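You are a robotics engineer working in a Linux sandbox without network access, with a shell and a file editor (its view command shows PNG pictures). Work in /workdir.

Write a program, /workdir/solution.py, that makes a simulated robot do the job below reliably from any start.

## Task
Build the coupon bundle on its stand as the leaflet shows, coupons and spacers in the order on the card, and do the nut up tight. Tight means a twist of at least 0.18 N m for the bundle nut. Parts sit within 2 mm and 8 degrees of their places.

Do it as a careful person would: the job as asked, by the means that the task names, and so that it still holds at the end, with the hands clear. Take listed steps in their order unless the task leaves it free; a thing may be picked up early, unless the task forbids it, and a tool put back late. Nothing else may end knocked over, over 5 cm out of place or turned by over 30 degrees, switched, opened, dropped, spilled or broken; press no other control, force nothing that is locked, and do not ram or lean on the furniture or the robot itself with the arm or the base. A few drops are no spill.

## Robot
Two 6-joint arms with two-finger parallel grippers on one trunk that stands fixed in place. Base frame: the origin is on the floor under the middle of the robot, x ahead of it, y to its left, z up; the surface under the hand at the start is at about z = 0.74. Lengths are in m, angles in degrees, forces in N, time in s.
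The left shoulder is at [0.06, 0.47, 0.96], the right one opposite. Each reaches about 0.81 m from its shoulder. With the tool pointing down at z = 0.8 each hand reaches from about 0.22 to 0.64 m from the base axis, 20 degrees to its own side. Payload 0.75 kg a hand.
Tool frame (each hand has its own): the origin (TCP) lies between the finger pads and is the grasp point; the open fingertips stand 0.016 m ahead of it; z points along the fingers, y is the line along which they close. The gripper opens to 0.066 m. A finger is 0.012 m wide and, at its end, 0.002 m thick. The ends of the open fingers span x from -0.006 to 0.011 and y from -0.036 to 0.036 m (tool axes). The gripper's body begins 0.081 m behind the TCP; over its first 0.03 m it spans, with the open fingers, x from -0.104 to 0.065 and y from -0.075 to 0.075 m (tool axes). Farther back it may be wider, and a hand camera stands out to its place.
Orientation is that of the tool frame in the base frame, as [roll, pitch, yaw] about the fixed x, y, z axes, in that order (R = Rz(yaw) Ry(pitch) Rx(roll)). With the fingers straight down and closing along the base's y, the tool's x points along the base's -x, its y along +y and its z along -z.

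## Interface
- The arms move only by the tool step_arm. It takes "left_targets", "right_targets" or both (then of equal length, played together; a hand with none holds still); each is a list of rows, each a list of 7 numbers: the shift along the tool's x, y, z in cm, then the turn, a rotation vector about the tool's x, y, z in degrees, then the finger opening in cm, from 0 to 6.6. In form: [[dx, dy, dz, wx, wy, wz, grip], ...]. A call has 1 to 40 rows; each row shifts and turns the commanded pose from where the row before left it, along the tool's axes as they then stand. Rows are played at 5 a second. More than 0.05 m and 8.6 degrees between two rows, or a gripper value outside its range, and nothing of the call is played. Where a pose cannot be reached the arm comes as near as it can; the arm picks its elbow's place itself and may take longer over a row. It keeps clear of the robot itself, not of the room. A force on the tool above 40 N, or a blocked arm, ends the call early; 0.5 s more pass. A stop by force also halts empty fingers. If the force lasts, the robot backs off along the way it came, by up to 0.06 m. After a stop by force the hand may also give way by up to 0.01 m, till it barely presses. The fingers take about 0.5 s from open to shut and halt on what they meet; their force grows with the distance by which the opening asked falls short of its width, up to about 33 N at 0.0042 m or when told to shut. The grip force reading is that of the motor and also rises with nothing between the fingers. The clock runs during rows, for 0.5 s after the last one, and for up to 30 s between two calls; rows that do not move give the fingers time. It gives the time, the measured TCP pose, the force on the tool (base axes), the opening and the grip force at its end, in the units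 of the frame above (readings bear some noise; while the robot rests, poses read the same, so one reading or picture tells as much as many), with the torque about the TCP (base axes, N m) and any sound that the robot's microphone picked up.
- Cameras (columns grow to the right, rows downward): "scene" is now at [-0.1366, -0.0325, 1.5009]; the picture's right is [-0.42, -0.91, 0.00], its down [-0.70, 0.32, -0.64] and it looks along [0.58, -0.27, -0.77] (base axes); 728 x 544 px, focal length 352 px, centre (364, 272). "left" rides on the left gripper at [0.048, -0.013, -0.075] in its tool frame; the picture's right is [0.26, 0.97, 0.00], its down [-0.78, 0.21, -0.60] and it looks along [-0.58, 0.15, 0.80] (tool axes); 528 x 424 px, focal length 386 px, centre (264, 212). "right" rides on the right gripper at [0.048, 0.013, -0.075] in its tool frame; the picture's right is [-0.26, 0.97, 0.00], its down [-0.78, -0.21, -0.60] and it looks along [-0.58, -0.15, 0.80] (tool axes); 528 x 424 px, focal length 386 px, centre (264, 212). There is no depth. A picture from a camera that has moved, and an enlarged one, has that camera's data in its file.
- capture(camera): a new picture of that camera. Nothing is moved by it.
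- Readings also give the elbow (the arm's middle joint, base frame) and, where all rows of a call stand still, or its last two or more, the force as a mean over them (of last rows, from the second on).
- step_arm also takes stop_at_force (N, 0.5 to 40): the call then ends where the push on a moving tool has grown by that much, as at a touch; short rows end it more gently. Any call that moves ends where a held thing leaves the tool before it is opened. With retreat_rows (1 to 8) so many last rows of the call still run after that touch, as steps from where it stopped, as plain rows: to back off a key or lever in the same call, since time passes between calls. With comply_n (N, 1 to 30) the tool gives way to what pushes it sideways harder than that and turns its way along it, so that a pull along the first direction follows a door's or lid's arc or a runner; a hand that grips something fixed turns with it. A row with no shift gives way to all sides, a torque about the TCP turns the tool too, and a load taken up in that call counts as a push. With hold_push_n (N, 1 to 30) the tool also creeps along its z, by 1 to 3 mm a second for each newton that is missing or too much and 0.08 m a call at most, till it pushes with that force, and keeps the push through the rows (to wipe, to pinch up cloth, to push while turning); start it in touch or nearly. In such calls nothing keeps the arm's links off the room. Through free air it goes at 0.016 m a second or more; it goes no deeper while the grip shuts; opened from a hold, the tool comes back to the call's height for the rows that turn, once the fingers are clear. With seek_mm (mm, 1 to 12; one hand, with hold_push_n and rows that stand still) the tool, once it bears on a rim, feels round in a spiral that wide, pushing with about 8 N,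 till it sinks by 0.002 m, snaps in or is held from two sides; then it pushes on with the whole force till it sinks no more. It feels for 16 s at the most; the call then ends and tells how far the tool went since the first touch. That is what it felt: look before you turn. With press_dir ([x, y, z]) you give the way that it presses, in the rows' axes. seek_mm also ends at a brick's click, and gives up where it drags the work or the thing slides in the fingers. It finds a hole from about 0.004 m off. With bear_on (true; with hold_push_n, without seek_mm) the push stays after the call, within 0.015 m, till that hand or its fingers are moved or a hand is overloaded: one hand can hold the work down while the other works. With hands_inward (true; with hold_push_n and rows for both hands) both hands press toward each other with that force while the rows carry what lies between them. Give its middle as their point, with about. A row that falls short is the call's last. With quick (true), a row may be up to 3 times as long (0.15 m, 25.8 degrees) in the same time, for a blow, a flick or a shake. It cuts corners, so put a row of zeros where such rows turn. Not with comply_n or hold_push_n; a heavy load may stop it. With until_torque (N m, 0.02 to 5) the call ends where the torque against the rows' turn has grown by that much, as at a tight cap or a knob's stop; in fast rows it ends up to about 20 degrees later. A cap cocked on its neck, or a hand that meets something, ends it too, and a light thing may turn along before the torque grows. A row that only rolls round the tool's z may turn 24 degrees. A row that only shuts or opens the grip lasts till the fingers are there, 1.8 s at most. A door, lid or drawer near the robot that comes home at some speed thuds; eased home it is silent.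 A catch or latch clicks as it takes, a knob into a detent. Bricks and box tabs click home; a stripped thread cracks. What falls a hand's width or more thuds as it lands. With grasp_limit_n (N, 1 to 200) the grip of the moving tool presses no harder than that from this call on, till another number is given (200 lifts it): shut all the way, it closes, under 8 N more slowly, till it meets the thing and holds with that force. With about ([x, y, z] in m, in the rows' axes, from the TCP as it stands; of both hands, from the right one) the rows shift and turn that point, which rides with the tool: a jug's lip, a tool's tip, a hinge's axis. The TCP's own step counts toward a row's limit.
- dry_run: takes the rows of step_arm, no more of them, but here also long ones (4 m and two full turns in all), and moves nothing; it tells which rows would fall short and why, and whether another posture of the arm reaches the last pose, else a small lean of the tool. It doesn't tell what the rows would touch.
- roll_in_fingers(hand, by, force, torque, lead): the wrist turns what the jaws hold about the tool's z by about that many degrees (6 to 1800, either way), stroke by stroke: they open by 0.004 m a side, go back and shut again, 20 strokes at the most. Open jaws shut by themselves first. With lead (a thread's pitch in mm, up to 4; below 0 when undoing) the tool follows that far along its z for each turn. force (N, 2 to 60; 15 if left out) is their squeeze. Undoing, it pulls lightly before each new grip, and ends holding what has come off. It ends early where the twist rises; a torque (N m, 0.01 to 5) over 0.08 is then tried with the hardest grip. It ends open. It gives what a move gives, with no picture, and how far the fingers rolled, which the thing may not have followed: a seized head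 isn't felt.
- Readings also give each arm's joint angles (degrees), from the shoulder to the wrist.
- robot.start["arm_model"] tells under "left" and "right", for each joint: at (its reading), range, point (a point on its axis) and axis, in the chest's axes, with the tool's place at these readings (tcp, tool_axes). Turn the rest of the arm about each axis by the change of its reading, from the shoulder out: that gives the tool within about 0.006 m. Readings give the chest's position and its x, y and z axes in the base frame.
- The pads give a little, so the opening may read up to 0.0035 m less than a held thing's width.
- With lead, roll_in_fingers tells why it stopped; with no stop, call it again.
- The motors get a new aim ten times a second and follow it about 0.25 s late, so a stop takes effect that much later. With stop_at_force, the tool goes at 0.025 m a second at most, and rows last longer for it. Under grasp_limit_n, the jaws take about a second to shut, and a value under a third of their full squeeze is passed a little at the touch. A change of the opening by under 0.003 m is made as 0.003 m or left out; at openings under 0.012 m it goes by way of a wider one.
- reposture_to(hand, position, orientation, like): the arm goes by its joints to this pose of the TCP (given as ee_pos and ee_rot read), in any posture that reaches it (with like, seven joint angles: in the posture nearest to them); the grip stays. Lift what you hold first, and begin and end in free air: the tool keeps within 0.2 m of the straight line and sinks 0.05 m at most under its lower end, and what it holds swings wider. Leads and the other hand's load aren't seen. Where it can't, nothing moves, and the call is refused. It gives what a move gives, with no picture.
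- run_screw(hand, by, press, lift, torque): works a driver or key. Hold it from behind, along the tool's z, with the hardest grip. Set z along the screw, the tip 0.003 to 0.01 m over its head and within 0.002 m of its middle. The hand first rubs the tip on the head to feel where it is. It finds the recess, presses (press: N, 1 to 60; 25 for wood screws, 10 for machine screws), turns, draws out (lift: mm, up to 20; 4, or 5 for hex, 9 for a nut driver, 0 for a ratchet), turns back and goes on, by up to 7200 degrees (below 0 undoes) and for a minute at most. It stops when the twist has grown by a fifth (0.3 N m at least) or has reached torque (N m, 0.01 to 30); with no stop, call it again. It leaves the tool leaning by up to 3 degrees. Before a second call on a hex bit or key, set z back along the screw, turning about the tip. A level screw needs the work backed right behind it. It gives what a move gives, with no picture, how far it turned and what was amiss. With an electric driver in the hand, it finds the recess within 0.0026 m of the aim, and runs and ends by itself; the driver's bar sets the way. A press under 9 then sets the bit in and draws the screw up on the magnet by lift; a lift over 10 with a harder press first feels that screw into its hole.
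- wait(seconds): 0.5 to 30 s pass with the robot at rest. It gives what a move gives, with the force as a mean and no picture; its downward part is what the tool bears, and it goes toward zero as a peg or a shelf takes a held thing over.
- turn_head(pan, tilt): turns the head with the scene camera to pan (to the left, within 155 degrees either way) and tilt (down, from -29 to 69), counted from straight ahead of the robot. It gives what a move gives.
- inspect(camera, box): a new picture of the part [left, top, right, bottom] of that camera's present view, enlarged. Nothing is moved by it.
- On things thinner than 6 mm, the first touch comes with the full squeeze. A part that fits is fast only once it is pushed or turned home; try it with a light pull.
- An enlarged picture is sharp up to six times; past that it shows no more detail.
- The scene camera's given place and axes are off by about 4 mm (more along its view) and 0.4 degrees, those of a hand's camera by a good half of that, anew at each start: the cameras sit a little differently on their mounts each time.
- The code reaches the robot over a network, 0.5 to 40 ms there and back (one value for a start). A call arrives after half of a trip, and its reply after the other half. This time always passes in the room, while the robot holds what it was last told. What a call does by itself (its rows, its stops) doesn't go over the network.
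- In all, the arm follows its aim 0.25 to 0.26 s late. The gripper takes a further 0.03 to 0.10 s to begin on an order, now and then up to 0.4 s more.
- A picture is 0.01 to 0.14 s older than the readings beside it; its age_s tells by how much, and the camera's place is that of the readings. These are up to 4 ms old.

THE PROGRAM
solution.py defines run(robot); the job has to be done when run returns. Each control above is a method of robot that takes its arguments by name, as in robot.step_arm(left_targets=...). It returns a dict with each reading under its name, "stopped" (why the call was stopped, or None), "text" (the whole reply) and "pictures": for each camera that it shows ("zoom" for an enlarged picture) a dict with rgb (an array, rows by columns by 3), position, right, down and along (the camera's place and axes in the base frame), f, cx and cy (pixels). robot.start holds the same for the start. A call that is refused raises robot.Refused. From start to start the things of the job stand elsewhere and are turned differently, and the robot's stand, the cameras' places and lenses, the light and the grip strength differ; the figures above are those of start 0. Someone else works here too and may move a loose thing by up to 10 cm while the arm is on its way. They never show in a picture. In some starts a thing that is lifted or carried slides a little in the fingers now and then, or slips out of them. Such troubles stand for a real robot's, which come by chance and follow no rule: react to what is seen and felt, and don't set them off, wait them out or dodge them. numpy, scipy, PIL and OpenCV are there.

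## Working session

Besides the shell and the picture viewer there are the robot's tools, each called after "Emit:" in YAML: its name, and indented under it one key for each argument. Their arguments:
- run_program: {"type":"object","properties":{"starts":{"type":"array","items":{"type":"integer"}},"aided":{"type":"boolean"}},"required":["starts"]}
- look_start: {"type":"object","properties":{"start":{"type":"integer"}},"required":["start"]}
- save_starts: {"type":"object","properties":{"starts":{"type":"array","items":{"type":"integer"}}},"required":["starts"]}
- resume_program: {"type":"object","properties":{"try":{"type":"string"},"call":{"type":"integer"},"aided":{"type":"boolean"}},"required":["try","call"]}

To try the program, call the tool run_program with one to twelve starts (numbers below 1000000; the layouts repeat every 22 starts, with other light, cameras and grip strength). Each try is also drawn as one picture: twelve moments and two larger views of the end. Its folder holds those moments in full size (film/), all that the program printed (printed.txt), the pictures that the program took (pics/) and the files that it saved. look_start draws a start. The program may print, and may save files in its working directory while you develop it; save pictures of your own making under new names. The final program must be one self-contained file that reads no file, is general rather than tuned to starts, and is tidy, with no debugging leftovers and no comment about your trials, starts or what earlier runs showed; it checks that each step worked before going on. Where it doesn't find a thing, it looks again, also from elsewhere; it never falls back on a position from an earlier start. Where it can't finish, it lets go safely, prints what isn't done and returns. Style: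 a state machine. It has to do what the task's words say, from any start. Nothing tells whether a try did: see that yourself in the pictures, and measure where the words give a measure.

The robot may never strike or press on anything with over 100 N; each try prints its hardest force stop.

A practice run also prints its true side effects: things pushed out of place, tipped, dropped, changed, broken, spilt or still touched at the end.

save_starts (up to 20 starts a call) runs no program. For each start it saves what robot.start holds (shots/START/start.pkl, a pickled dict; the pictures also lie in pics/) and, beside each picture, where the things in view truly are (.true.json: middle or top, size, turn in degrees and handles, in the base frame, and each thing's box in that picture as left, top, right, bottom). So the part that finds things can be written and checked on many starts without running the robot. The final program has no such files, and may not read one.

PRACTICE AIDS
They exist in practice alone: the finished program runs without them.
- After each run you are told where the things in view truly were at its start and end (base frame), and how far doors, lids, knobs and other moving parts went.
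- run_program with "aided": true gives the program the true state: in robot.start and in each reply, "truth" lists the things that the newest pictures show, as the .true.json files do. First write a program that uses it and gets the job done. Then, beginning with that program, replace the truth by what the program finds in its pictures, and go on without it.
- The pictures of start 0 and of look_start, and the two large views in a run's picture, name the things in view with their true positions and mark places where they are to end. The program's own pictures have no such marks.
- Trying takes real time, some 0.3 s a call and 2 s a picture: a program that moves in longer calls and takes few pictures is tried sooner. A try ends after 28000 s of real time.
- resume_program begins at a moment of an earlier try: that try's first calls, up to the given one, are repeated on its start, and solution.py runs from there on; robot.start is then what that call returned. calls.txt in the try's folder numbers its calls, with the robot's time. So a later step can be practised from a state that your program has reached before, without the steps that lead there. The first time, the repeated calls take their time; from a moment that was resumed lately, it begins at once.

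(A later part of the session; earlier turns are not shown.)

```bash
cd /workdir; cat src/c_vision.py src/d_survey.py
```

```text
# ---------------------------------------------------------------- fitting shapes to pictures

class View:
    """A picture, with its camera's pose and the (shape, pose) pairs known to stand in the way."""

    def __init__(self, picture, camera=None, blockers=()):
        if camera is None:
            camera = camera_pose(picture)
        self.camera, self.eye, self.blockers = camera, camera[:3, 3], list(blockers)
        self.focal, self.centre = picture['f'], np.array([picture['cx'], picture['cy']]) - 0.5
        self.rgb = np.asarray(picture['rgb'])
        self.size = np.array(self.rgb.shape[1::-1])
        self.image = cv2.GaussianBlur(np.log(self.rgb.astype(np.float32) + 12), (0, 0), 0.7)
        self.edge_maps = None

    def within(self, frame):
        """The same view in the axes of another frame."""
        view, back = copy.copy(self), inv(frame)
        view.camera, view.eye = back @ self.camera, apply(back, self.eye)
        view.blockers = [(shape, back @ place) for shape, place in self.blockers]
        return view

    def local(self, points):
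        return (np.asarray(points) - self.eye) @ self.camera[:3, :3]

    def pixels(self, points):
        local = self.local(points)
        return self.centre + self.focal * local[..., :2] / np.maximum(local[..., 2:], MM)

    def at_height(self, pixels, z):
        flat = (np.asarray(pixels) - self.centre) / self.focal
        rays = flat @ self.camera[:3, :2].T + self.camera[:3, 2]
        return self.eye + rays * (z - self.eye[2]) / rays[..., 2:]

    def scale(self, point):
        """Pixels per metre at a point."""
        return self.focal / max(self.local(point)[2], MM)

    def inside(self, pixels, border=3):
        return ((pixels > border) & (pixels < self.size - 1 - border)).all(-1)

    def free(self, points):
        free = np.ones(len(points), bool)
        for shape, frame in self.blockers:
            back = inv(frame)
            free &= ~shape.hides(apply(back, points), apply(back, self.eye), 0.5 * MM)
        return free

    def sample(self, pixels):
        grid = pixels.reshape(len(pixels), -1, 2).astype(np.float32)
        values = cv2.remap(self.image, grid, None, cv2.INTER_LINEAR, borderMode=cv2.BORDER_REPLICATE)
        return values.reshape(*pixels.shape[:-1], 3)

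    def edges(self, shape, frame):
        """The shape's visible edge points in space and in the picture, with their normals there."""
        points, directions = shape.edges(apply(inv(frame), self.eye))
        points = apply(frame, points)
        pixels = self.pixels(points)
        tangents = self.pixels(points + 0.1 * MM * directions @ frame[:3, :3].T) - pixels
        normals = tangents[:, ::-1] * [-1, 1] / (norm(tangents, axis=1)[:, None] + 1e-9)
        seen = self.inside(pixels) & self.free(points)
        return points[seen], pixels[seen], normals[seen]

    def match(self, pixels, normals, reach):
        """How far along its normal the likeliest edge lies from each pixel, and how clear it is."""
        steps = np.arange(-reach - 1, reach + 1.01, 0.5)
        tangents = normals[:, ::-1] * [-1, 1]
        across = pixels[:, None] + steps[:, None] * normals[:, None]
        profile = np.mean([self.sample(across + k * tangents[:, None]) for k in (-2, -1, 0, 1, 2)], axis=0)
        slope, steps = norm(profile[:, 2:] - profile[:, :-2], axis=2), steps[2:-2]
        before, here, after = slope[:, :-2], slope[:, 1:-1], slope[:, 2:]
        merit = ((here >= after) & (here > before)) * here / (here + 0.06) * np.exp(-0.5 * (steps / reach) ** 2)
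        rows, best = np.arange(len(pixels)), merit.argmax(1)
        before, here, after = before[rows, best], here[rows, best], after[rows, best]
        offsets = steps[best] + 0.25 * (before - after) / np.minimum(before - 2 * here + after, -1e-6)
        return offsets.clip(-reach - 1, reach + 1), (merit.max(1) > 0) * here ** 2 / (here ** 2 + 0.04 ** 2)

    def edge_map(self, sector):
        """How clearly an edge of one of 12 directions passes near each pixel, at half size."""
        if self.edge_maps is None:
            dx, dy = (cv2.Sobel(self.image, -1, k, 1 - k, scale=1 / 8) for k in (1, 0))
            slopes = [norm(dx * np.cos(a) + dy * np.sin(a), axis=2) for a in np.arange(12) * np.pi / 12]
            self.edge_maps = []
            for k in range(12):
                clear = np.maximum(slopes[k] - 2 * slopes[k - 6], 0) / (slopes[k] + 0.025)
                spread = cv2.dilate(clear.astype(np.float32), np.ones((3, 3)))
                self.edge_maps.append(cv2.GaussianBlur(spread, (0, 0), 0.8)[::2, ::2])
        return self.edge_maps[sector]


def camera_pose(picture):
    axes = np.array([picture['right'], picture['down'], picture['along']]).T
    return pose(Rotation.from_matrix(axes).as_matrix(), picture['position'])


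class Fit:
    """A shape's pose, the share of its edges that the pictures bear out, and the pose's covariance."""

    def __init__(self, frame, score=0.0, count=0, covariance=None):
        self.pose, self.score, self.count, self.covariance = frame, score, count, covariance
        self.support = score * count


def refine(views, shape, start, spread, reaches=(5, 3, 2, 1.5, 1.5), prior=None):
    """Fits a pose to the edges near it. spread is its doubt beforehand: x, y, z in mm, turns in degrees."""
    stiffness = np.diag(1 / (np.array(spread) * np.repeat([MM, np.pi / 180], 3)) ** 2)
    prior, frame = start if prior is None else prior, start
    for reach in reaches:
        slopes, offsets, clearness = [], [], []
        for view in views:
            points, pixels, normals = view.edges(shape, frame)
            if len(points) < 8:
                continue
            offset, clear = view.match(pixels, normals, reach)
            local = view.local(points)
            slope = np.c_[normals, -(normals * local[:, :2]).sum(1) / local[:, 2]] * view.focal / local[:, 2:]
            slope = slope @ view.camera[:3, :3].T
            slopes.append(np.c_[slope, np.cross(points - frame[:3, 3], slope)])
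            offsets.append(offset)
            clearness.append(clear)
        if not slopes:
            return Fit(frame)
        slopes, offsets, clearness = np.vstack(slopes), np.concatenate(offsets), np.concatenate(clearness)
        step = np.zeros(6)
        for width in (reach, reach / 2, reach / 3, reach / 3):
            weights = clearness / (1 + ((offsets - slopes @ step) / width) ** 2) ** 2 / max(1.0, reach / 2) ** 2
            covariance = inv(slopes.T @ (slopes * weights[:, None]) + stiffness)
            step = covariance @ (slopes.T @ (weights * offsets) + stiffness @ difference(prior, frame))
        frame = moved(frame, step)
    score = np.mean(clearness * np.exp(-0.5 * ((offsets - slopes @ step) / 0.6) ** 2))
    return Fit(frame, score, len(offsets), covariance)


def polish(views, shape, fit, spread, prior=None):
    """Tries the fit again from both sides of the direction in which it is least sure."""
    units = np.repeat([1, shape.radius], 3)
    weak = np.linalg.eigh(fit.covariance * np.outer(units, units))[1][:, -1] / units
    points = views[0].edges(shape, fit.pose)[0]
    nudged = apply(moved(fit.pose, 1e-4 * weak) @ inv(fit.pose), points)
    weak *= 1e-4 / norm(views[0].pixels(nudged) - views[0].pixels(points), axis=1).max()
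    prior = fit.pose if prior is None else prior
    tries = [refine(views, shape, moved(fit.pose, k * weak), spread, (3, 2, 1.5, 1.5), prior) for k in (-12, -8, -4, 4, 8, 12)]
    return max([fit] + tries, key=lambda entry: entry.score)


def search(view, shape, guesses, radius, most):
    """Slides each guessed pose over the picture by up to radius and gives the best places found."""
    found = []
    for guess in guesses:
        blockers, view.blockers = view.blockers, []
        _, pixels, normals = view.edges(shape, guess)
        view.blockers = blockers
        if len(pixels) < 8:
            continue
        reach = int(radius * view.scale(guess[:3, 3]) / 2) + 1
        sectors = np.round(np.arctan2(normals[:, 1], normals[:, 0]) * 12 / np.pi).astype(int) % 12
        total = np.zeros((2 * reach + 1, 2 * reach + 1), np.float32)
        for (u, v), sector in zip(np.round(pixels / 2).astype(int), sectors):
            left, top = max(reach - u, 0), max(reach - v, 0)
            patch = view.edge_map(sector)[v - reach + top:v + reach + 1, u - reach + left:u + reach + 1]
            total[top:top + len(patch), left:left + patch.shape[1]] += patch
        rows, columns = np.nonzero(total == cv2.dilate(total, np.ones((7, 7))))
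        for k in np.argsort(-total[rows, columns])[:most]:
            place = view.at_height(view.pixels(guess[:3, 3]) + 2 * (np.array([columns[k], rows[k]]) - reach), guess[2, 3])
            found.append((total[rows[k], columns[k]] / len(pixels), pose(guess[:3, :3], place)))
    return [frame for _, frame in sorted(found, key=lambda entry: -entry[0])[:most]]


def locate(view, shape, guesses, radius, spread, most=3):
    """The best fit within radius of any of the guessed poses."""
    fits = [refine([view], shape, frame, spread, reaches)
            for frame in search(view, shape, guesses, radius, most) for reaches in ((12, 8, 5, 3, 2, 1.5), (5, 4, 3, 2, 1.5, 1.5))]
    best = max(fits, key=lambda fit: fit.score, default=Fit(guesses[0]))
    return polish([view], shape, best, spread) if best.count else best


def window(view, points):
    """The box in a view's picture, of the picture's own proportions, that holds these points."""
    pixels = view.pixels(points).clip(0, view.size)
    half = view.size / 2 * np.clip((np.ptp(pixels, axis=0) / view.size).max(), 1 / 6, 1)
    middle = ((pixels.min(0) + pixels.max(0)) / 2).clip(half, view.size - half)
    return [int(round(value)) for value in np.r_[middle - half, middle + half]]


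def surroundings(shape, frame, margin):
    """Points that enclose a shape with a margin."""
    return (apply(frame, shape.corners)[:, None] + margin * np.vstack([np.eye(3), -np.eye(3)])).reshape(-1, 3)


# ---------------------------------------------------------------- finding things on the table

# A tint is a colour's lightness, redness and yellowness, in logarithms and counted from the table's.
TINT = np.float32([[1 / 3, 1 / 3, 1 / 3], [1, -1, 0], [0.5, 0.5, -1]]).T
PLATE_TINTS = {'red': (-0.6, 0.89, 0.37), 'orange': (-0.49, 0.51, 0.63), 'brown': (-1.04, 0.28, 0.43), 'gold': (-0.27, 0.11, 0.72),
               'blue': (-0.73, -0.51, -0.88), 'black': (-1.41, -0.09, -0.25), 'silver': (0.13, -0.08, -0.21)}
SPACER_TINTS = {'white': (0.37, -0.07, -0.17), 'gold': (-0.33, 0.11, 0.67), 'grey': (-0.44, -0.1, -0.24)}
STAND_TINT, BOARD_TINT, RACK_TINT, PAPER_TINT = (-0.12, -0.09, -0.2), (-0.84, -0.11, -0.25), (-0.3, -0.33, -0.15), (0.05, -0.05, -0.11)
RIBS = 14 * MM
FLAT = (8, 8, 0.5, 0.5, 0.5, 6)


def unlike(tints, tint, lightness=0.35):
    return norm((np.asarray(tints) - tint) * [lightness, 1, 1], axis=-1)


def likest(tint, table):
    return min(table, key=lambda name: unlike(tint, table[name]))


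def morph(mask, *steps):
    """Grows (by a positive number of pixels) or shrinks a mask, step by step."""
    mask = mask.astype(np.uint8)
    for step in steps:
        disc = cv2.getStructuringElement(cv2.MORPH_ELLIPSE, (2 * abs(step) + 1,) * 2)
        mask = (cv2.dilate if step > 0 else cv2.erode)(mask, disc)
    return mask > 0


class Thing:
    """A loose part. A doubtful one was seen as a patch of colour, but its shape did not fit."""

    def __init__(self, name, shape, frame, doubtful=False):
        self.name, self.shape, self.pose, self.doubtful = name, shape, frame, doubtful
        self.examined = False

    @property
    def round(self):
        return self.shape in (SPACER, NUT)


class Overview:
    """The table from straight above, a millimetre to a pixel, joined from views that share an eye."""

    CORNER, SIZE = np.array([0.18, -0.76]), (680, 1300)

    def __init__(self, views):
        self.views, self.eye = views, views[0].eye
        self.x, self.y = np.meshgrid(*(start + MM * np.arange(size) for start, size in zip(self.CORNER, self.SIZE)))
        image, margin = np.zeros((*self.x.shape, 3), np.float32), np.zeros(self.x.shape)
        for view in views:
            pixels = view.pixels(np.dstack([self.x, self.y, np.full(self.x.shape, TABLE)]))
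            inner = np.minimum(pixels, view.size - 1 - pixels).min(-1)
            image[inner > margin] = view.sample(pixels)[inner > margin] @ TINT
            margin = np.maximum(margin, inner)
        image = cv2.GaussianBlur(image, (0, 0), 0.8)
        self.seen = morph((margin > 0) & ~self.covered(views[0].blockers), -4)
        self.ground = np.median(image[self.seen & (self.x < 0.62)], axis=0)
        bare = np.float32(self.seen & (unlike(image, self.ground, 0.1) < 0.08))[..., None]
        spread = lambda values: cv2.blur(cv2.blur(values, (81, 81)), (81, 81))
        self.tints = image - self.ground
        self.level = spread(self.tints * bare) / (spread(bare)[..., None] + 0.01)
        self.tints -= self.level
        self.oddness = unlike(self.tints, 0, 0.1)
        self.beyond = self.surroundings()

    def surroundings(self):
        """What is off the table or stands along its back. A glass shows only as the ring round its bottom."""
        solid = np.uint8(morph((self.oddness > 0.085) | ~self.seen, 3, -2))
        for outline in cv2.findContours(solid, cv2.RETR_LIST, cv2.CHAIN_APPROX_SIMPLE)[0]:
            if 3000 < cv2.contourArea(outline) < 9000 and cv2.minEnclosingCircle(outline)[1] < 55:
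                cv2.fillPoly(solid, [outline], 1)
        labels = cv2.connectedComponents(np.uint8(morph(solid, -11, 10)))[1]
        return np.isin(labels, np.r_[labels[0], labels[-1], labels[:, 0], labels[:, -70:].ravel()]) & (labels > 0)

    def cells(self, points):
        """Where points show in the overview."""
        rays = np.atleast_2d(points) - self.eye
        return np.int32(np.round(((self.eye + rays * (TABLE - self.eye[2]) / rays[:, 2:].clip(None, -MM))[:, :2] - self.CORNER) / MM))

    def covered(self, things):
        mask = np.zeros(self.x.shape, np.uint8)
        for shape, frame in things:
            for solid in shape.solids:
                cv2.fillConvexPoly(mask, cv2.convexHull(self.cells(apply(frame, solid.corners))), 1)
        return mask > 0

    def view_of(self, point):
        return max(self.views, key=lambda view: np.minimum(view.pixels(point), view.size - view.pixels(point)).min())

    def patches(self, mask, areas, height):
        """The middle and yaw of each patch whose area (in mm) is in a range, taken as lying at a height, and its outline."""
        for outline in cv2.findContours(np.uint8(mask), cv2.RETR_EXTERNAL, cv2.CHAIN_APPROX_SIMPLE)[0]:
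            if areas[0] < cv2.contourArea(outline) < areas[1]:
                middle, (length, width), yaw = cv2.minAreaRect(outline)
                ray = np.r_[self.CORNER + MM * np.array(middle), TABLE] - self.eye
                x, y, _ = self.eye + ray * (1 + height / ray[2])
                yield upright(x, y, TABLE, yaw + 90 * (width > length)), outline

    def tint_at(self, points):
        view, (column, row) = self.view_of(points.mean(0)), self.cells(points.mean(0))[0].clip(0, np.subtract(self.SIZE, 1))
        return np.median(view.sample(view.pixels(points)), axis=0) @ TINT - self.ground - self.level[row, column]

    def back(self):
        """The line, as points (x, y), at which the things along the back of the table begin."""
        starts = np.where(self.beyond & self.seen & (self.x > 0.3), self.x, 1.0).min(1)
        return np.c_[minimum_filter1d(np.where(starts > 0.5, starts, 1.0), 21), self.y[:, 0]]

    def stand(self, shape, expected, fallen):
        """The stand's fit, at a patch of steel or an expected pose. Under a stack, only the ends of its foot show as steel."""
        steel = (unlike(self.tints, STAND_TINT) < 0.1) & ~self.beyond
        masks = [morph(steel, 4, -10, 6)] + [morph(steel, -3, 40, -37)] * (len(shape.solids) > len(STAND.solids))
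        frames = [frame for mask in masks for frame, _ in self.patches(mask, (1700, 9000), FOOT)] + expected

        def best(tilts, spread):
            guesses = lambda frame: [frame @ tilt @ turn('z', yaw) for tilt in tilts for yaw in range(0, 360, 12)]
            fits = [locate(self.view_of(frame[:3, 3] + 0.05 * UP), shape, guesses(frame), 0.025, spread, 6) for frame in frames]
            return max(fits, key=lambda fit: fit.score, default=Fit(np.eye(4)))

        fit = best([np.eye(4)], FLAT)
        if fallen:
            tilts = [shift(0, 0, tilt / 1.7 * MM) @ turn('zxz', (-way, tilt, way)) for tilt in (6, 12, 18) for way in range(0, 360, 45)]
            other = best(tilts + [shift(0, 0, height) for height in (BOARD.height, RIBS)], (8, 8, 3, 4, 4, 6))
            if other.score > fit.score + 0.06 and is_askew(other.pose):
                return other
        return Fit(upright(*fit.pose[:2, 3], TABLE, yaw_of(fit.pose)), fit.score)

    def trays(self):
        dark = morph((unlike(self.tints, BOARD_TINT) < 0.1) & ~self.beyond, -15, 15)
        green = morph((unlike(self.tints, RACK_TINT, 0.1) < 0.12) & ~self.beyond, -1, 21, -20)
        return [(shape, frame) for shape, mask in ((BOARD, dark), (RACK, green))
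                for frame, _ in self.patches(mask, (12000, 36000), shape.height / 2)]

    def plates(self, trays, hidden):
        for colour, tint in PLATE_TINTS.items():
            shape = END_PLATE if colour == 'red' else COUPON
            mask = morph((unlike(self.tints, tint) < 0.14) & ~hidden, 2, -5, 3)
            for frame, _ in self.patches(mask, (600, 2400), RIBS):
                height = RIBS if tray_under(trays, frame) is RACK else floor_height(trays, frame)
                fit = locate(self.view_of(frame[:3, 3]), shape, [shift(0, 0, height) @ frame], 0.018, FLAT)
                yield Thing(plate_name(colour), shape, fit.pose if fit.score > 0.5 else shift(0, 0, height) @ frame, fit.score <= 0.5)

    def rings(self, trays, hidden):
        """The spacers and the nut, from the patches that nothing else explains."""
        plain = (self.oddness < 0.1) | hidden
        for shape, frame in trays:
            area = self.covered([(shape, frame)])
            usual = np.median(self.tints[area & ~hidden], axis=0) if (area & ~hidden).any() else np.zeros(3)
            alike = (unlike(self.tints, usual, 0) < 0.2) & ((shape is RACK) | (self.tints[..., 0] < usual[0] + 0.12))
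            plain |= alike & morph(area, 10)
        for frame, outline in self.patches(morph(~plain, 5, -10, 5), (60, 1400), 0.006):
            shape = NUT if cv2.contourArea(outline) > 520 else SPACER
            guesses = [shift(0, 0, height) @ frame for height in {0, floor_height(trays, frame)}]
            fit = locate(self.view_of(frame[:3, 3]), shape, guesses, 0.01, FLAT)
            if fit.score > 0.5:
                frame, tint = fit.pose, self.tint_at(apply(fit.pose, circle(5.8, shape.height / MM)))
            else:
                tints = self.tints[cv2.fillPoly(np.zeros(plain.shape, np.uint8), [outline], 1).astype(bool) & ~plain]
                tint = np.median(tints[tints[:, 0] >= np.percentile(tints[:, 0], 60)], axis=0)
            name = 'nut' if shape is NUT else f'{likest(tint, SPACER_TINTS)} spacer'
            yield Thing(name, shape, upright(*frame[:2, 3], TABLE + floor_height(trays, frame)), fit.score <= 0.5)

    def parts(self, trays, bundle):
        """All loose parts, given the trays and the stand as (shape, pose) pairs."""
        hidden = morph(self.beyond | self.covered([bundle]), 3)
        hidden[:25] = hidden[-25:] = True
        plates = list(self.plates(trays, hidden))
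        return plates + list(self.rings(trays, hidden | morph(self.covered([(plate.shape, plate.pose) for plate in plates]), 3)))


def tray_under(trays, frame):
    above = lambda shape, place: (np.abs(apply(inv(place), frame[:3, 3]))[:2] < shape.corners.max(0)[:2]).all()
    return next((shape for shape, place in trays if above(shape, place)), None)


def floor_height(trays, frame):
    return tray_under(trays, frame).height if tray_under(trays, frame) else 0.0


def read_card(view):
    """The parts' names from the foot up, read from the swatches between the card's two red bars, or None."""
    tints = view.image @ TINT
    bars = []
    for outline in cv2.findContours(np.uint8(morph(tints[..., 1] > 0.78, -1, 1)), cv2.RETR_EXTERNAL, cv2.CHAIN_APPROX_NONE)[0]:
        middle, (length, width), angle = cv2.minAreaRect(outline)
        angle = np.radians(wrap(angle + 90 * (width > length), 180))
        if max(length, width) > max(2.5 * min(length, width), 20):
            bars.append((np.array(middle), max(length, width) * np.array([np.cos(angle), np.sin(angle)])))
    for (low, low_bar), (high, high_bar) in itertools.permutations(bars, 2):
        if not (3.2 * norm(low_bar) < low[1] - high[1] < 7 * norm(high_bar) and norm(high_bar - low_bar) < 0.4 * norm(high_bar)):
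            continue
        share = np.linspace(0, 1, 15)[:, None]
        share = share / norm(high_bar) / (share / norm(high_bar) + (1 - share) / norm(low_bar))
        middles, across = low + share * (high - low), low_bar + share * (high_bar - low_bar)
        sample = lambda rows, *at: np.median([view.sample(middles[rows] + k * across[rows]) @ TINT for k in at], axis=0)
        paper = np.repeat(sample(slice(1, None, 2), -0.45, -0.35, 0.35, 0.45), [3] + [2] * 6, axis=0)
        swatches = sample(slice(None), -0.06, 0, 0.06) - paper + PAPER_TINT
        tables = [SPACER_TINTS if row % 2 else PLATE_TINTS for row in range(15)]
        colours = [likest(tint, table) for tint, table in zip(swatches, tables)]
        distinct = len(set(colours[::2])) == len(PLATE_TINTS)
        if distinct and all(unlike(tint, table[colour]) < 0.36 for tint, table, colour in zip(swatches, tables, colours)):
            return [f'{colour} spacer' if row % 2 else plate_name(colour) for row, colour in enumerate(colours)]
    return None


def plate_name(colour):
    return 'red end plate' if colour == 'red' else f'{colour} coupon'
```

```bash
cd /workdir; cat src/e_chain.py src/f_arm.py
```

```text
# ---------------------------------------------------------------- arms

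MOVING_JOINTS = [0, 1, 3, 4, 5, 6]
DOWN = turn('y', 180)
WIDE = 0.066


class Chain:
    """An arm's six moving joints, as the robot describes them at the start."""

    def __init__(self, model, chest):
        column = lambda name: np.array(model[name], float)[MOVING_JOINTS]
        self.at, self.limits, self.points = np.radians(column('at')), np.radians(column('range')), column('point') + chest
        self.axes = column('axis') / norm(column('axis'), axis=1)[:, None]
        self.skews = np.array([np.cross(np.eye(3), axis) for axis in self.axes])
        self.tool = pose(Rotation.from_matrix(np.transpose(model['tool_axes'])).as_matrix(), np.add(model['tcp'], chest))
        self.shoulder = self.points[1]
        self.wrist = apply(inv(self.tool), self.points[4])

    @property
    def handedness(self):
        """1 if the last joint counts round the tool's z, -1 if against it."""
        return np.sign(self.axes[5] @ self.tool[:3, 2])

    def forward(self, joints):
        """The tool's pose and its derivative by the joints."""
        angles = (joints - self.at)[:, None, None]
        rotations = np.eye(3) + np.sin(angles) * self.skews + (1 - np.cos(angles)) * self.skews @ self.skews
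        frame, axes, points = np.eye(4), [], []
        for rotation, axis, point in zip(rotations, self.axes, self.points):
            axes.append(frame[:3, :3] @ axis)
            points.append(apply(frame, point))
            frame = frame @ pose(rotation, point - rotation @ point)
        frame = frame @ self.tool
        return frame, np.hstack([np.cross(axes, frame[:3, 3] - np.array(points)), axes]).T

    def solve(self, goal, joints):
        for _ in range(25):
            frame, slopes = self.forward(joints)
            error = difference(goal, frame)
            if np.abs(error).max() < 1e-6:
                break
            step = np.linalg.solve(slopes.T @ slopes + 1e-6 * np.eye(6), slopes.T @ error)
            joints = joints + step * min(1, 0.4 / np.abs(step).max())
        return joints

    def inverse(self, goal):
        """The joints for a pose, with the elbow up."""
        outward = apply(goal, self.wrist) - self.shoulder
        sense, bearing = self.axes[0, 2], np.degrees(np.arctan2(outward[1], outward[0]))
        waist, roll = np.radians([sense * bearing, sense * wrap(bearing - yaw_of(goal @ DOWN))])
        joints = self.solve(goal, np.array([waist, 0.4, 1.2, 0, 1.4, roll]))
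        return np.r_[joints[:5], wrap(joints[5], 2 * np.pi)]

    def posture(self, goal, spare=1.0):
        """The joints for a pose if they are within their ranges, with some or nothing to spare, else None."""
        if not 0.2 < norm(apply(goal, self.wrist) - self.shoulder) < 0.598 - 0.006 * spare:
            return None
        joints, margins = self.inverse(goal), spare * np.array([0.15, 0.03, 0.15, 0.15, 0.15, 0.15])
        within = (np.abs(joints - self.limits.mean(1)) < np.ptp(self.limits, axis=1) / 2 - margins).all()
        found = np.abs(difference(goal, self.forward(joints)[0])).max() < 1e-4
        return joints if found and within and joints[2] > 0.25 * spare and joints[4] > 0.2 * spare else None


class Setback(Exception):
    """A step did not work out."""


class Link:
    """The robot's controls, with the latest readings kept."""

    def __init__(self, robot):
        self.robot, self.readings = robot, robot.start

    def call(self, control, **arguments):
        try:
            reply = getattr(self.robot, control)(**arguments)
        except self.robot.Refused as refusal:
            raise Setback(f'{control} was refused: {refusal}') from refusal
        if 'left_ee_pos' in reply:
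            self.readings = reply
        return reply

    def picture(self, camera, part=None):
        if part is None:
            return self.call('capture', camera=camera)['pictures'][camera]
        return self.call('inspect', camera=camera, box=part)['pictures']['zoom']


class Lead:
    """How far each soft joint has to be aimed past its goal: a sag and a friction, learnt while moving, and a load in kg."""

    def __init__(self):
        self.terms = np.radians([[0, 0.25], [-2.15, 1.45], [-2.15, 1.5], [0, 0.15], [0, 0.12], [0, 0.33]])
        self.covariance = np.array([np.diag(np.radians([s, s]) ** 2) for s in (0.1, 0.3, 0.4, 0.05, 0.05, 0.1)])
        self.sense = np.zeros(6)
        self.weights = np.zeros((6, 2))
        self.load = 0.0

    def advance(self, step, levers):
        self.sense = np.clip(self.sense + step / np.radians(0.04), -1, 1)
        self.weights = levers[:, None] * np.c_[np.ones(6), self.sense]
        return (self.terms * self.weights).sum(1) + self.load * levers * np.radians([0, -4.2, -2.4, 0, 0, 0])

    def learn(self, shortfall, travelled):
        drift = np.radians(0.03 + 0.15 * min(travelled, 1)) * np.array([0.5, 2.5, 3, 0.5, 0.5, 0.5])
        for joint in np.nonzero(np.abs(self.sense) == 1)[0]:
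            weights, covariance = self.weights[joint], self.covariance[joint] + np.diag([1, 0.3]) * drift[joint] ** 2
            noise = np.radians([0.08, 0.08, 0.15, 0.2, 0.2, 0.2][joint])
            gain = covariance @ weights / (weights @ covariance @ weights + noise ** 2)
            self.terms[joint] += gain * np.clip(shortfall[joint], -0.012, 0.012)
            self.covariance[joint] = covariance - np.outer(gain, weights @ covariance)
        self.terms[:, 1] = self.terms[:, 1].clip(0, None)


class Arm:
    """One arm with its gripper and camera. Poses are true ones, corrected for the joints' offsets."""

    def __init__(self, link, side):
        start = link.readings
        self.link, self.side = link, side
        self.chain = Chain(start['arm_model'][side], np.array(start['chest position']))
        self.offsets, self.lead = np.zeros(6), Lead()
        self.mount = inv(self.read_pose) @ camera_pose(start['pictures'][side])
        self.lens = View(start['pictures'][side], self.mount)
        self.command, self.in_step = self.read_pose, False
        self.opening = WIDE
        self.sightings = []
        self.rest = shift(0.24, np.sign(self.chain.shoulder[1]) * 0.55, 1.05) @ DOWN

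    def reading(self, name):
        return self.link.readings[f'{self.side}_{name}']

    @property
    def read_pose(self):
        return pose(Rotation.from_euler('xyz', self.reading('ee_rot'), degrees=True).as_matrix(), self.reading('ee_pos'))

    @property
    def joints(self):
        return self.chain.solve(self.read_pose, np.radians(self.reading('joint angles'))[MOVING_JOINTS]) + self.offsets

    @property
    def pose(self):
        return self.chain.forward(self.joints)[0]

    @property
    def width(self):
        return self.reading('gripper_width')

    def posture(self, goal):
        return self.chain.posture(goal)

    def distance(self, frame):
        return norm(frame[:2, 3] - self.chain.shoulder[:2])

    def bearing(self, frame):
        return np.degrees(np.arctan2(*(frame[:2, 3] - self.chain.shoulder[:2])[::-1]))

    # ------------------------------------------------ moving

    def levers(self, joints):
        """The load on each joint: the hand's level distance for shoulder and elbow, else one."""
        frame, slopes = self.chain.forward(joints)
        heights = (slopes[:3].T + np.cross(slopes[3:].T, frame[:3, :3] @ (0.6 * self.chain.wrist)))[:, 2]
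        return np.r_[1, np.abs(heights[1:3]), 1, 1, 1]

    def rows_to(self, aim):
        step = difference(aim, self.command)
        count = int(max(norm(step[:3]) / 0.048, norm(step[3:]) / np.radians(8.4))) + 1
        rows = []
        for _ in range(count):
            shifted, turned = (step / count).reshape(2, 3) @ self.command[:3, :3]
            rows.append([*(100 * shifted), *np.degrees(turned), 100 * self.opening])
            self.command = moved(self.command, step / count)
        return rows

    def play(self, rows, **limits):
        """Plays rows. Tells whether they ran to their end, or else met a torque given as a limit."""
        for first in range(0, len(rows), 40):
            reply = self.link.call('step_arm', **{f'{self.side}_targets': np.array(rows[first:first + 40]).tolist()}, **limits)
            if 'torque grew' in (reply['stopped'] or ''):
                self.command, self.in_step = self.read_pose, False
                return False
            if reply['stopped'] or 'out of reach' in reply['text']:
                self.lose_step()
                raise Setback(f'the {self.side} arm stopped: {reply["stopped"] or "it fell short of a pose"}')
        return True

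    def still(self, count):
        return [[0, 0, 0, 0, 0, 0, 100 * self.opening]] * count

    def lose_step(self):
        """Notes that the commanded pose is now known only roughly."""
        joints = self.joints
        self.command = self.chain.forward(joints - self.offsets + self.lead.advance(0, self.levers(joints)))[0]
        self.in_step = False

    def regain_step(self):
        """Sets the commanded pose anew. The hand has to be in free air."""
        if not self.in_step:
            angles = Rotation.from_matrix(self.command[:3, :3]).as_euler('xyz', degrees=True)
            self.link.call('reposture_to', hand=self.side, position=self.command[:3, 3].tolist(), orientation=angles.tolist(),
                           like=list(self.reading('joint angles')))
            self.in_step = True

    def follow(self, frames, free=True):
        """Goes through these poses, one a row. Only moves in free air teach about the joints."""
        start = joints = self.joints
        rows = []
        for frame in frames:
            before, joints = joints, self.chain.solve(frame, joints)
            lead = self.lead.advance(joints - before, self.levers(joints))
            rows += self.rows_to(self.chain.forward(joints - self.offsets + lead)[0])
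        self.play(rows + self.still(1))
        if free and not self.lead.load:
            self.lead.learn(joints - self.joints, np.abs(joints - start).max())

    def trace(self, corners, speed, free=True):
        """Goes through some poses from the present one, with a soft start and end."""
        corners = [self.pose] + list(corners)
        steps = [difference(after, before) for before, after in zip(corners, corners[1:])]
        ends = np.cumsum([0] + [max(norm(step[:3]) / speed, norm(step[3:]) / np.radians(36), 1e-6) for step in steps])
        ramp = min(3, int(ends[-1] * 5) + 1)
        paces = np.convolve(np.ones(int(ends[-1] * 5) + 1), np.ones(ramp))
        at = np.interp(np.cumsum(paces) / paces.sum() * ends[-1], ends, np.arange(len(ends)))
        legs = np.minimum(at.astype(int), len(steps) - 1)
        self.follow([moved(corners[leg], steps[leg] * (share - leg)) for leg, share in zip(legs, at)], free)

    def line(self, goal, speed=0.08, free=True):
        self.trace([goal], speed, free)

    def settle(self, goal, tolerance, point=(0, 0, 0), tries=5):
        """Corrects the hand till a point that rides with it is within a (level, upright) tolerance."""
        for attempt in itertools.count():
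            error = apply(goal, point) - apply(self.pose, point)
            done = norm(error[:2]) < tolerance[0] and abs(error[2]) < tolerance[1]
            if done or attempt == tries:
                return done
            self.line(goal)

    def travel(self, goal, obstacles, load=None, speed=0.2):
        """Goes to a pose over whatever is in the way. A held (shape, pose in the tool) is carried low and slowly."""
        self.regain_step()
        start, first, last = self.pose, self.joints, self.chain.posture(goal, spare=0)
        if last is None:
            raise Setback(f'a pose is out of the {self.side} arm\'s reach')
        bodies = [(gripper(round(self.width / MM)), np.eye(4))] + ([load] if load else [])
        stride, rise = (0.015, 0.015) if load else (0.03, 0.01)
        frames = []
        for share in np.linspace(0, 1, int(max(apart(goal, start) / stride, np.abs(last - first).max() / 0.2)) + 2):
            frame = pose(self.chain.forward(first + share * (last - first))[0][:3, :3], start[:3, 3] + share * (goal - start)[:3, 3])
            if load and share < 1:
                frame[2, 3] += TABLE + 0.025 - min(apply(frame @ held, shape.corners)[:, 2].min() for shape, held in bodies)
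            while frame[2, 3] < 1.05 and min(clearance(shape, frame @ held, obstacles) for shape, held in bodies) < 0.02:
                frame = shift(0, 0, 0.005) @ frame
            frames.append(frame)
        heights, order = np.array([frame[2, 3] for frame in frames]), np.arange(len(frames))
        heights[0] = max(heights[0], start[2, 3])
        heights = (heights - rise * np.abs(order - order[:, None])).max(1)
        frames = [self.within_reach(shift(0, 0, z - frame[2, 3]) @ frame) for frame, z in zip(frames, heights)]
        self.trace(frames + [goal], speed / 2 if load else speed)

    def arc(self, start, goal):
        """Poses between two of the same lean, along which the joints turn evenly."""
        first, last = self.chain.inverse(start), self.chain.inverse(goal)
        frames = []
        for share in np.linspace(0, 1, int(np.abs(last - first).max() / 0.15) + 2):
            frame = self.chain.forward(first + share * (last - first))[0]
            rotation = turn('z', yaw_of(frame @ inv(start))) @ pose(start[:3, :3])
            wrist = apply(frame, self.chain.wrist)
            wrist[2] = apply(start + share * (goal - start), self.chain.wrist)[2]
            frames.append(shift(wrist) @ rotation @ shift(-self.chain.wrist))
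        return frames

    def raised(self, frame, height):
        """A pose lifted by the elbow alone, which spares the shoulder."""
        joints = self.chain.inverse(frame)
        wrist = lambda bend: apply(self.chain.forward(joints - bend * np.eye(6)[2])[0], self.chain.wrist)
        return shift(wrist(0.1 * height / (wrist(0.1) - wrist(0))[2]) - wrist(0)) @ frame

    def within_reach(self, frame, reach=0.59):
        outward = apply(frame, self.chain.wrist) - self.chain.shoulder
        return shift(-outward * max(1 - reach / norm(outward), 0)) @ frame

    def press(self, kilograms):
        """Bears straight down on what the fingers hold, or stops doing so."""
        self.lead.load = -kilograms
        self.follow([shift(0, 0, -0.5 * MM * np.sign(kilograms)) @ self.pose] * 2, free=False)

    @property
    def wrist_angle(self):
        """The last joint's angle, counted round the tool's own axis."""
        return self.chain.handedness * self.reading('joint angles')[-1]

    @property
    def twist(self):
        """The torque with which the downward hand turns something clockwise, with the wrist's own friction."""
        return self.reading('moment')[2]

    def roll(self, degrees, speed=110, **limits):
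        """Turns the tool about its own axis, and tells whether it got there."""
        count = int(5 * abs(degrees) / speed) + 1
        self.command, self.lead.sense[5] = self.command @ turn('z', degrees), np.sign(degrees) * self.chain.handedness
        return self.play([[0, 0, 0, 0, 0, degrees / count, 100 * self.opening]] * count, **limits)

    def set_fingers(self, opening):
        self.opening = float(np.clip(opening, 0, WIDE))
        self.play(self.still(2))

    # ------------------------------------------------ looking

    def look(self, points=None, blockers=()):
        """A view from the hand's camera, enlarged to the given points if any."""
        tool = self.pose
        part = None if points is None else window(self.lens, apply(inv(tool), points))
        hand = Shape(gripper(round(self.width / MM)).solids[:2], 2.0)
        return View(self.link.picture(self.side, part), tool @ self.mount, [(hand, tool), *blockers])

    def calibrate_camera(self):
        """Finds the camera's true place on the gripper from the fingertips that it sees."""
        view, shape = View(self.link.picture(self.side), self.mount), fingertips(self.width)
        guesses = [shift(-view.eye / norm(view.eye) * depth * MM) for depth in range(-9, 12, 3)]
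        fit = locate(view, shape, guesses, 0.008, (6, 6, 8, 0.3, 0.3, 0.3), 5)
        if fit.score > 0.62:
            self.mount = inv(fit.pose) @ self.mount
            self.lens.camera, self.lens.eye = self.mount, self.mount[:3, 3]
        return fit.score > 0.62


def calibrate_joints(arms, places):
    """Finds the joints' offsets with which all sightings show the stand still at each of its places, and upright unless it is askew."""
    freedoms = np.array([np.ones(6) if is_askew(place) else [1, 1, 0, 0, 0, 1] for place in places])

    def poses(values):
        return [moved(place, step) for place, step in zip(places, freedoms * values[12:].reshape(-1, 6))]

    def misfits(values):
        stands, middle = poses(values), shift(0, 0, 0.06)
        errors = [difference(arm.chain.forward(joints + offsets)[0] @ seen @ middle, stands[place] @ middle)
                  for arm, offsets in zip(arms, values[:12].reshape(2, 6)) for joints, seen, place in arm.sightings]
        doubts = np.r_[np.tile(np.radians([0.6, 0.5, 1.0, 2.0, 3.0, 3.0]), 2), np.tile(np.repeat([0.015, 0.1], 3), len(places))]
        return np.r_[np.ravel(errors / np.repeat([0.7 * MM, np.radians(0.35)], 3)), values / doubts]

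    values = np.r_[arms[0].offsets, arms[1].offsets, np.zeros(6 * len(places))]
    for loss in ('soft_l1', 'cauchy'):
        values = least_squares(misfits, values, loss=loss, f_scale=2.5, x_scale=0.01).x
    arms[0].offsets, arms[1].offsets = values[:12].reshape(2, 6)
    return poses(values)[-1]
```

```bash
cd /workdir; cat src/g_plan.py
```

```text
# ---------------------------------------------------------------- places and grasps

CARRY_HEIGHT = 0.04


class Layout:
    """Where the things on the table are."""

    def __init__(self):
        self.stand, self.back = None, None
        self.stack, self.parts, self.trays = [], [], []

    @property
    def shapes(self):
        return tuple(part.shape for part in self.stack)

    @property
    def bundle(self):
        return loaded_stand(self.shapes)

    @property
    def stack_height(self):
        return FOOT + sum(part.shape.height for part in self.stack)

    def slide(self, offset, around=None):
        """Moves all but the stand by a level offset, by which the head's camera has been found wrong, or only what is around a place."""
        for place in [part.pose[:2, 3] for part in self.parts] + [frame[:2, 3] for _, frame in self.trays] + list(self.back):
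            place += offset * (1 if around is None else np.clip((0.3 - norm(place - around)) / 0.18, 0, 1))

    def obstacles(self, but=None):
        """All that rises above the table and the trays."""
        things = [(part.shape, part.pose) for part in self.parts if part is not but] + [(PLINTH, shift(0, 0, TABLE))]
        return things if but is STAND or self.stand is None else things + [(self.bundle, self.stand)]

    def has_room(self, tool, opening, margin, but, mind_trays=True):
        """Whether the gripper keeps a margin from all but one thing. It may come right down on table and trays."""
        hand = gripper(round(opening / MM))
        x, y, z = apply(tool, hand.skeleton).T
        return (z.min() > TABLE - 2 * MM
                and (x < np.interp(y, self.back[:, 1], self.back[:, 0]) + 0.1 * (z - TABLE) - margin).all()
                and clearance(hand, shift(0, 0, margin) @ tool, self.trays * mind_trays) > margin - 0.1 * MM
                and clearance(hand, tool, self.obstacles(but)) > margin)

    def is_free(self, shape, frame, margin, but):
        return clearance(shape, frame, self.obstacles(but) + self.trays) > margin and not tray_under(self.trays, frame)


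class Grasp:
    """A way to hold a thing: which of its like poses is gripped, the tool's pose on that, and where it is put down."""

    def __init__(self, arm, twin, grip, opening, cost, goal=None):
        self.arm, self.twin, self.grip, self.opening, self.cost, self.goal = arm, twin, grip, opening, cost, goal

    def tool(self, frame):
        return frame @ self.twin @ self.grip

    def outlook(self, frame):
        """The pose from which the thing is looked at before it is taken."""
        return self.tool(frame) @ shift(0.015, 0, -0.055)

    def has_room(self, layout, frame, margin, but, mind_trays):
        return (layout.has_room(self.tool(frame), self.opening, margin, but, mind_trays)
                and layout.has_room(self.outlook(frame), WIDE, margin, but))


def grip_pose(lean, low):
    """The tool on a thing at the origin, closing along x and leaning toward -y, with its lowest corner at a height."""
    sine = np.sin(np.radians(lean))
    height = low + (5 - 3.6 * abs(sine)) * abs(sine) * MM
    return shift(0, 0, height) @ turn('z', 90) @ DOWN @ turn('y', -lean) @ shift(-(3.4 + 3.6 * sine) * MM, 0, -16 * MM)


def middle_grip(lean, shape):
    """The same for a thing that lies on its side or its head: the fingertips reach a little past its middle."""
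    return shift(0, 0, shape.height / 2) @ turn('z', 90) @ DOWN @ turn('y', -lean) @ shift(-3.5 * MM, 0, -12 * MM)


def viewpoint(target, yaw, lean, height):
    """The tool's pose at a height above a point that lies in the middle of its camera's view."""
    rotation = turn('z', yaw) @ DOWN @ turn('y', -lean)
    ray, camera = apply(rotation, (-0.48, 0, 0.88)), apply(rotation, (0.048, 0, -0.075))
    return shift(target + ray * (height + camera[2]) / ray[2] - camera) @ rotation


def under_tip(stand):
    """The upright pose of the stand that has the stud's tip at the same place."""
    return upright(*(apply(stand, STAND.height * UP) - STAND.height * UP), yaw_of(stand))


def set_down(stand):
    """The same, on the table."""
    return upright(*under_tip(stand)[:2, 3], TABLE, yaw_of(stand))


def stud_outlook(stand, tool):
    """The pose near a threading pose from which the stud's top shows beside the held part."""
    excess = max(-np.degrees(np.arcsin(tool[2, 0])) - 20, 0)
    return pose(tool[:3, :3], apply(stand, STAND.height * UP)) @ turn('y', excess) @ shift(-0.006, 0, -0.064)


def strain(arm, frames):
    """How awkward some poses are for an arm. It is infinite if one is out of reach."""
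    worst = 0.0
    for frame in frames:
        joints = arm.posture(frame)
        if joints is None:
            return np.inf
        stretch = norm(apply(frame, arm.chain.wrist) - arm.chain.shoulder)
        worst = max(worst, 0.3 * joints[5] ** 2 + 0.5 * joints[3] ** 2 + 50 * max(stretch - 0.56, 0))
    return worst


class Planner:
    """Chooses grasps. A whim above zero shuffles the choice a little, so that a second attempt differs."""

    def __init__(self, arms, layout):
        self.arms, self.layout = arms, layout
        self.whim, self.dice = 0.0, np.random.default_rng(0)

    def ranked(self, grasps, frame, but, mind_trays=True):
        """The grasps that are in reach and have room, the best first."""
        for grasp in grasps:
            tool = grasp.tool(frame)
            grasp.cost += strain(grasp.arm, [tool, grasp.outlook(frame)]) + 8 * abs(tool[2, 1]) + self.whim * self.dice.random()
        tight = []
        for grasp in sorted((grasp for grasp in grasps if grasp.cost < np.inf), key=lambda grasp: grasp.cost):
            if grasp.has_room(self.layout, frame, 10 * MM, but, mind_trays):
                yield grasp
            else:
                tight.append(grasp)
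        yield from (grasp for grasp in tight if grasp.has_room(self.layout, frame, 4 * MM, but, mind_trays))

    def grasps(self, part, arm, grip, cost):
        """One grip on each of a part's like poses."""
        sides = [np.eye(4)] + [shift(0, 0, part.shape.height) @ turn('x', 180)] * int(tilt_of(part.pose) > 60 and part.shape is not NUT)
        opening = min(np.ptp(apply(inv(grip), part.shape.corners)[:, 1]) + 14 * MM, WIDE)
        return [Grasp(arm, side @ turn('z', yaw), grip, opening, cost) for side in sides for yaw in range(0, 360, 15 if part.round else 180)]

    @staticmethod
    def depth(part):
        """How high above a part's underside the fingers should end."""
        if part.round:
            return 4 * MM if part.shape is NUT or tilt_of(part.pose) > 10 else MM
        return -3 * MM if part.pose[2, 3] > TABLE + RIBS - 4 * MM else 0.3 * MM

    def threading(self, part, mind_trays=True):
        """A grasp with which one arm can take a part and put it on the stud, or None."""
        stand, low = self.layout.stand, self.depth(part)
        if part.shape is NUT:
            grips = [(shift(0, 0, low) @ turn('z', 90) @ DOWN @ shift(0, 0, -16 * MM), 0)]
        elif part.shape is SPACER:
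            grips = [(grip_pose(lean, low), lean / 12) for lean in (14, 20, 27, 34, 41, 47)]
        else:
            grips = [(grip_pose(lean, low), abs(lean - 10) / 12) for lean in (-20, -10, 0, 10, 20, 30, 40)]
        grasps = []
        for arm, (grip, cost) in itertools.product(self.arms, grips):
            tools = [stand @ shift(0, 0, z) @ grip for z in (0.13, max(self.layout.stack_height, 0.05))]
            cost += strain(arm, tools + [stud_outlook(stand, tools[0])])
            grasps += self.grasps(part, arm, grip, cost) if cost < np.inf else []
        return next(self.ranked(grasps, part.pose, part, mind_trays), None)

    def relay(self, part, mind_trays):
        """A grasp with which a part can be put down where a threading grasp gets at it, or None."""
        layout, grasps = self.layout, []
        leans = (-25, -10, 5, 20, 33, 45) + (60, 75, 90, 135, -60, -75, -90, -135) * int(part.round and tilt_of(part.pose) > 30)
        for arm, lean, across in itertools.product(self.arms, leans, (0,) if part.round else (0, 90)):
            grip = grip_pose(lean, self.depth(part)) if abs(lean) <= 45 else middle_grip(lean, part.shape)
            if abs(lean) <= 90 or tilt_of(part.pose) > 120:
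                grasps += self.grasps(part, arm, turn('z', across) @ grip, abs(lean - 10) / 12)
        spots = [upright(x, y, TABLE) for x in np.arange(0.31, 0.53, 0.04) for y in np.arange(-0.4, 0.41, 0.04)]
        spots.sort(key=lambda spot: apart(spot, part.pose) + apart(spot, layout.stand))
        spots = [spot for spot in spots if layout.is_free(END_PLATE, spot, 0.035, part) and apart(spot, layout.stand) > 0.15]
        for grasp in itertools.islice(self.ranked(grasps, part.pose, part, mind_trays), 8):
            near = [spot for spot in spots if 0.3 < grasp.arm.distance(spot) < 0.5]
            tipped = self.tipped(part.shape, grasp.grip)
            for spot, yaw in itertools.product(near[:9:2], (0, 45, -45, 90, -90, 180)):
                level = spot @ turn('z', grasp.arm.bearing(spot) + yaw - yaw_of(tipped @ grasp.grip @ DOWN))
                tools = [shift(0, 0, z) @ level @ tipped @ grasp.grip for z in (4 * MM, 0.04)]
                if strain(grasp.arm, tools) < np.inf and layout.has_room(tools[0], grasp.opening, 10 * MM, part):
                    if self.threading(Thing(part.name, part.shape, level)):
                        grasp.goal = level @ tipped
                        return grasp
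        return None

    @staticmethod
    def tipped(shape, grip):
        """The pose on the table in which a part is let go so that the hand leans by 45 degrees at most. From there it falls flat."""
        lean = np.degrees(np.arctan2(grip[1, 2], -grip[2, 2]))
        frame = turn('x', np.clip(lean, -45, 45) - lean)
        return shift(0, 0, -apply(frame, shape.corners)[:, 2].min()) @ frame

    def taking(self, part):
        """The best way to take a part and whether it is a sure one. The last resort disregards the trays."""
        for mind_trays in (True, False):
            grasp = self.threading(part, mind_trays) or self.relay(part, mind_trays)
            if grasp:
                break
        return grasp, mind_trays

    def work_spots(self):
        """Free places for the stand between the two arms, the roomiest first."""
        spots = [upright(x, y, TABLE, -90) for x in (0.255, 0.27, 0.29, 0.31, 0.33) for y in np.arange(-0.06, 0.061, 0.02)]
        room = lambda spot: min([apart(part.pose, spot) for part in self.layout.parts] + [0.15])
        spots.sort(key=lambda spot: 0.5 * abs(spot[1, 3]) + 0.3 * abs(spot[0, 3] - 0.3) - room(spot))
        return [spot for spot in spots if self.layout.is_free(STAND, spot, 0.015, STAND)]

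    def handover_spots(self, arm):
        """Free places near the other arm to which an arm can swing the stand, the nearest to it first."""
        other, waist = self.arms[self.arms[0] is arm], shift(arm.chain.shoulder)
        spots = [waist @ turn('z', angle) @ inv(waist) @ set_down(self.layout.stand) for angle in range(-90, 91, 2)]
        spots = [spot for spot in spots if spot[0, 3] > 0.25 and other.distance(spot) < 0.51]
        return [spot for spot in sorted(spots, key=other.distance) if self.layout.is_free(STAND, spot, 0.015, STAND)]

    def can_carry(self, grasp, spot):
        """Whether a grasp gets the stand to a spot. Far out, the shoulder holds its weight but cannot raise it."""
        arm, stand = grasp.arm, set_down(self.layout.stand)
        first, last = (arm.raised(grasp.tool(frame), CARRY_HEIGHT) if strain(arm, [grasp.tool(frame)]) < np.inf else frame for frame in (stand, spot))
        if strain(arm, [first, last, grasp.outlook(spot)]) > 5:
            return False
        if arm.distance(stand) > 0.5 and arm.posture(last)[1] < arm.posture(first)[1] - 0.01:
            return False
        return all(self.layout.has_room(frame, 30 * MM, 10 * MM, STAND) for frame in arm.arc(first, last)[::2] + [grasp.tool(spot)])

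    def carrying(self):
        """A grasp on the stud that brings the stand to a work spot, or else within the other arm's easy reach."""
        grasps = [Grasp(arm, turn('z', yaw), grip_pose(lean, 0.105), 26 * MM, lean / 12)
                  for arm, lean, yaw in itertools.product(self.arms, (0, 12, 22, 30, 38, 45), range(0, 360, 15))]
        grasps = list(itertools.islice(self.ranked(grasps, self.layout.stand, STAND), 40))
        for spots in ({arm: self.work_spots()[:4] for arm in self.arms}, {arm: self.handover_spots(arm)[:3] for arm in self.arms}):
            for grasp in grasps:
                grasp.goal = next((spot for spot in spots[grasp.arm] if self.can_carry(grasp, spot)), None)
                if grasp.goal is not None:
                    return grasp
        return None
```

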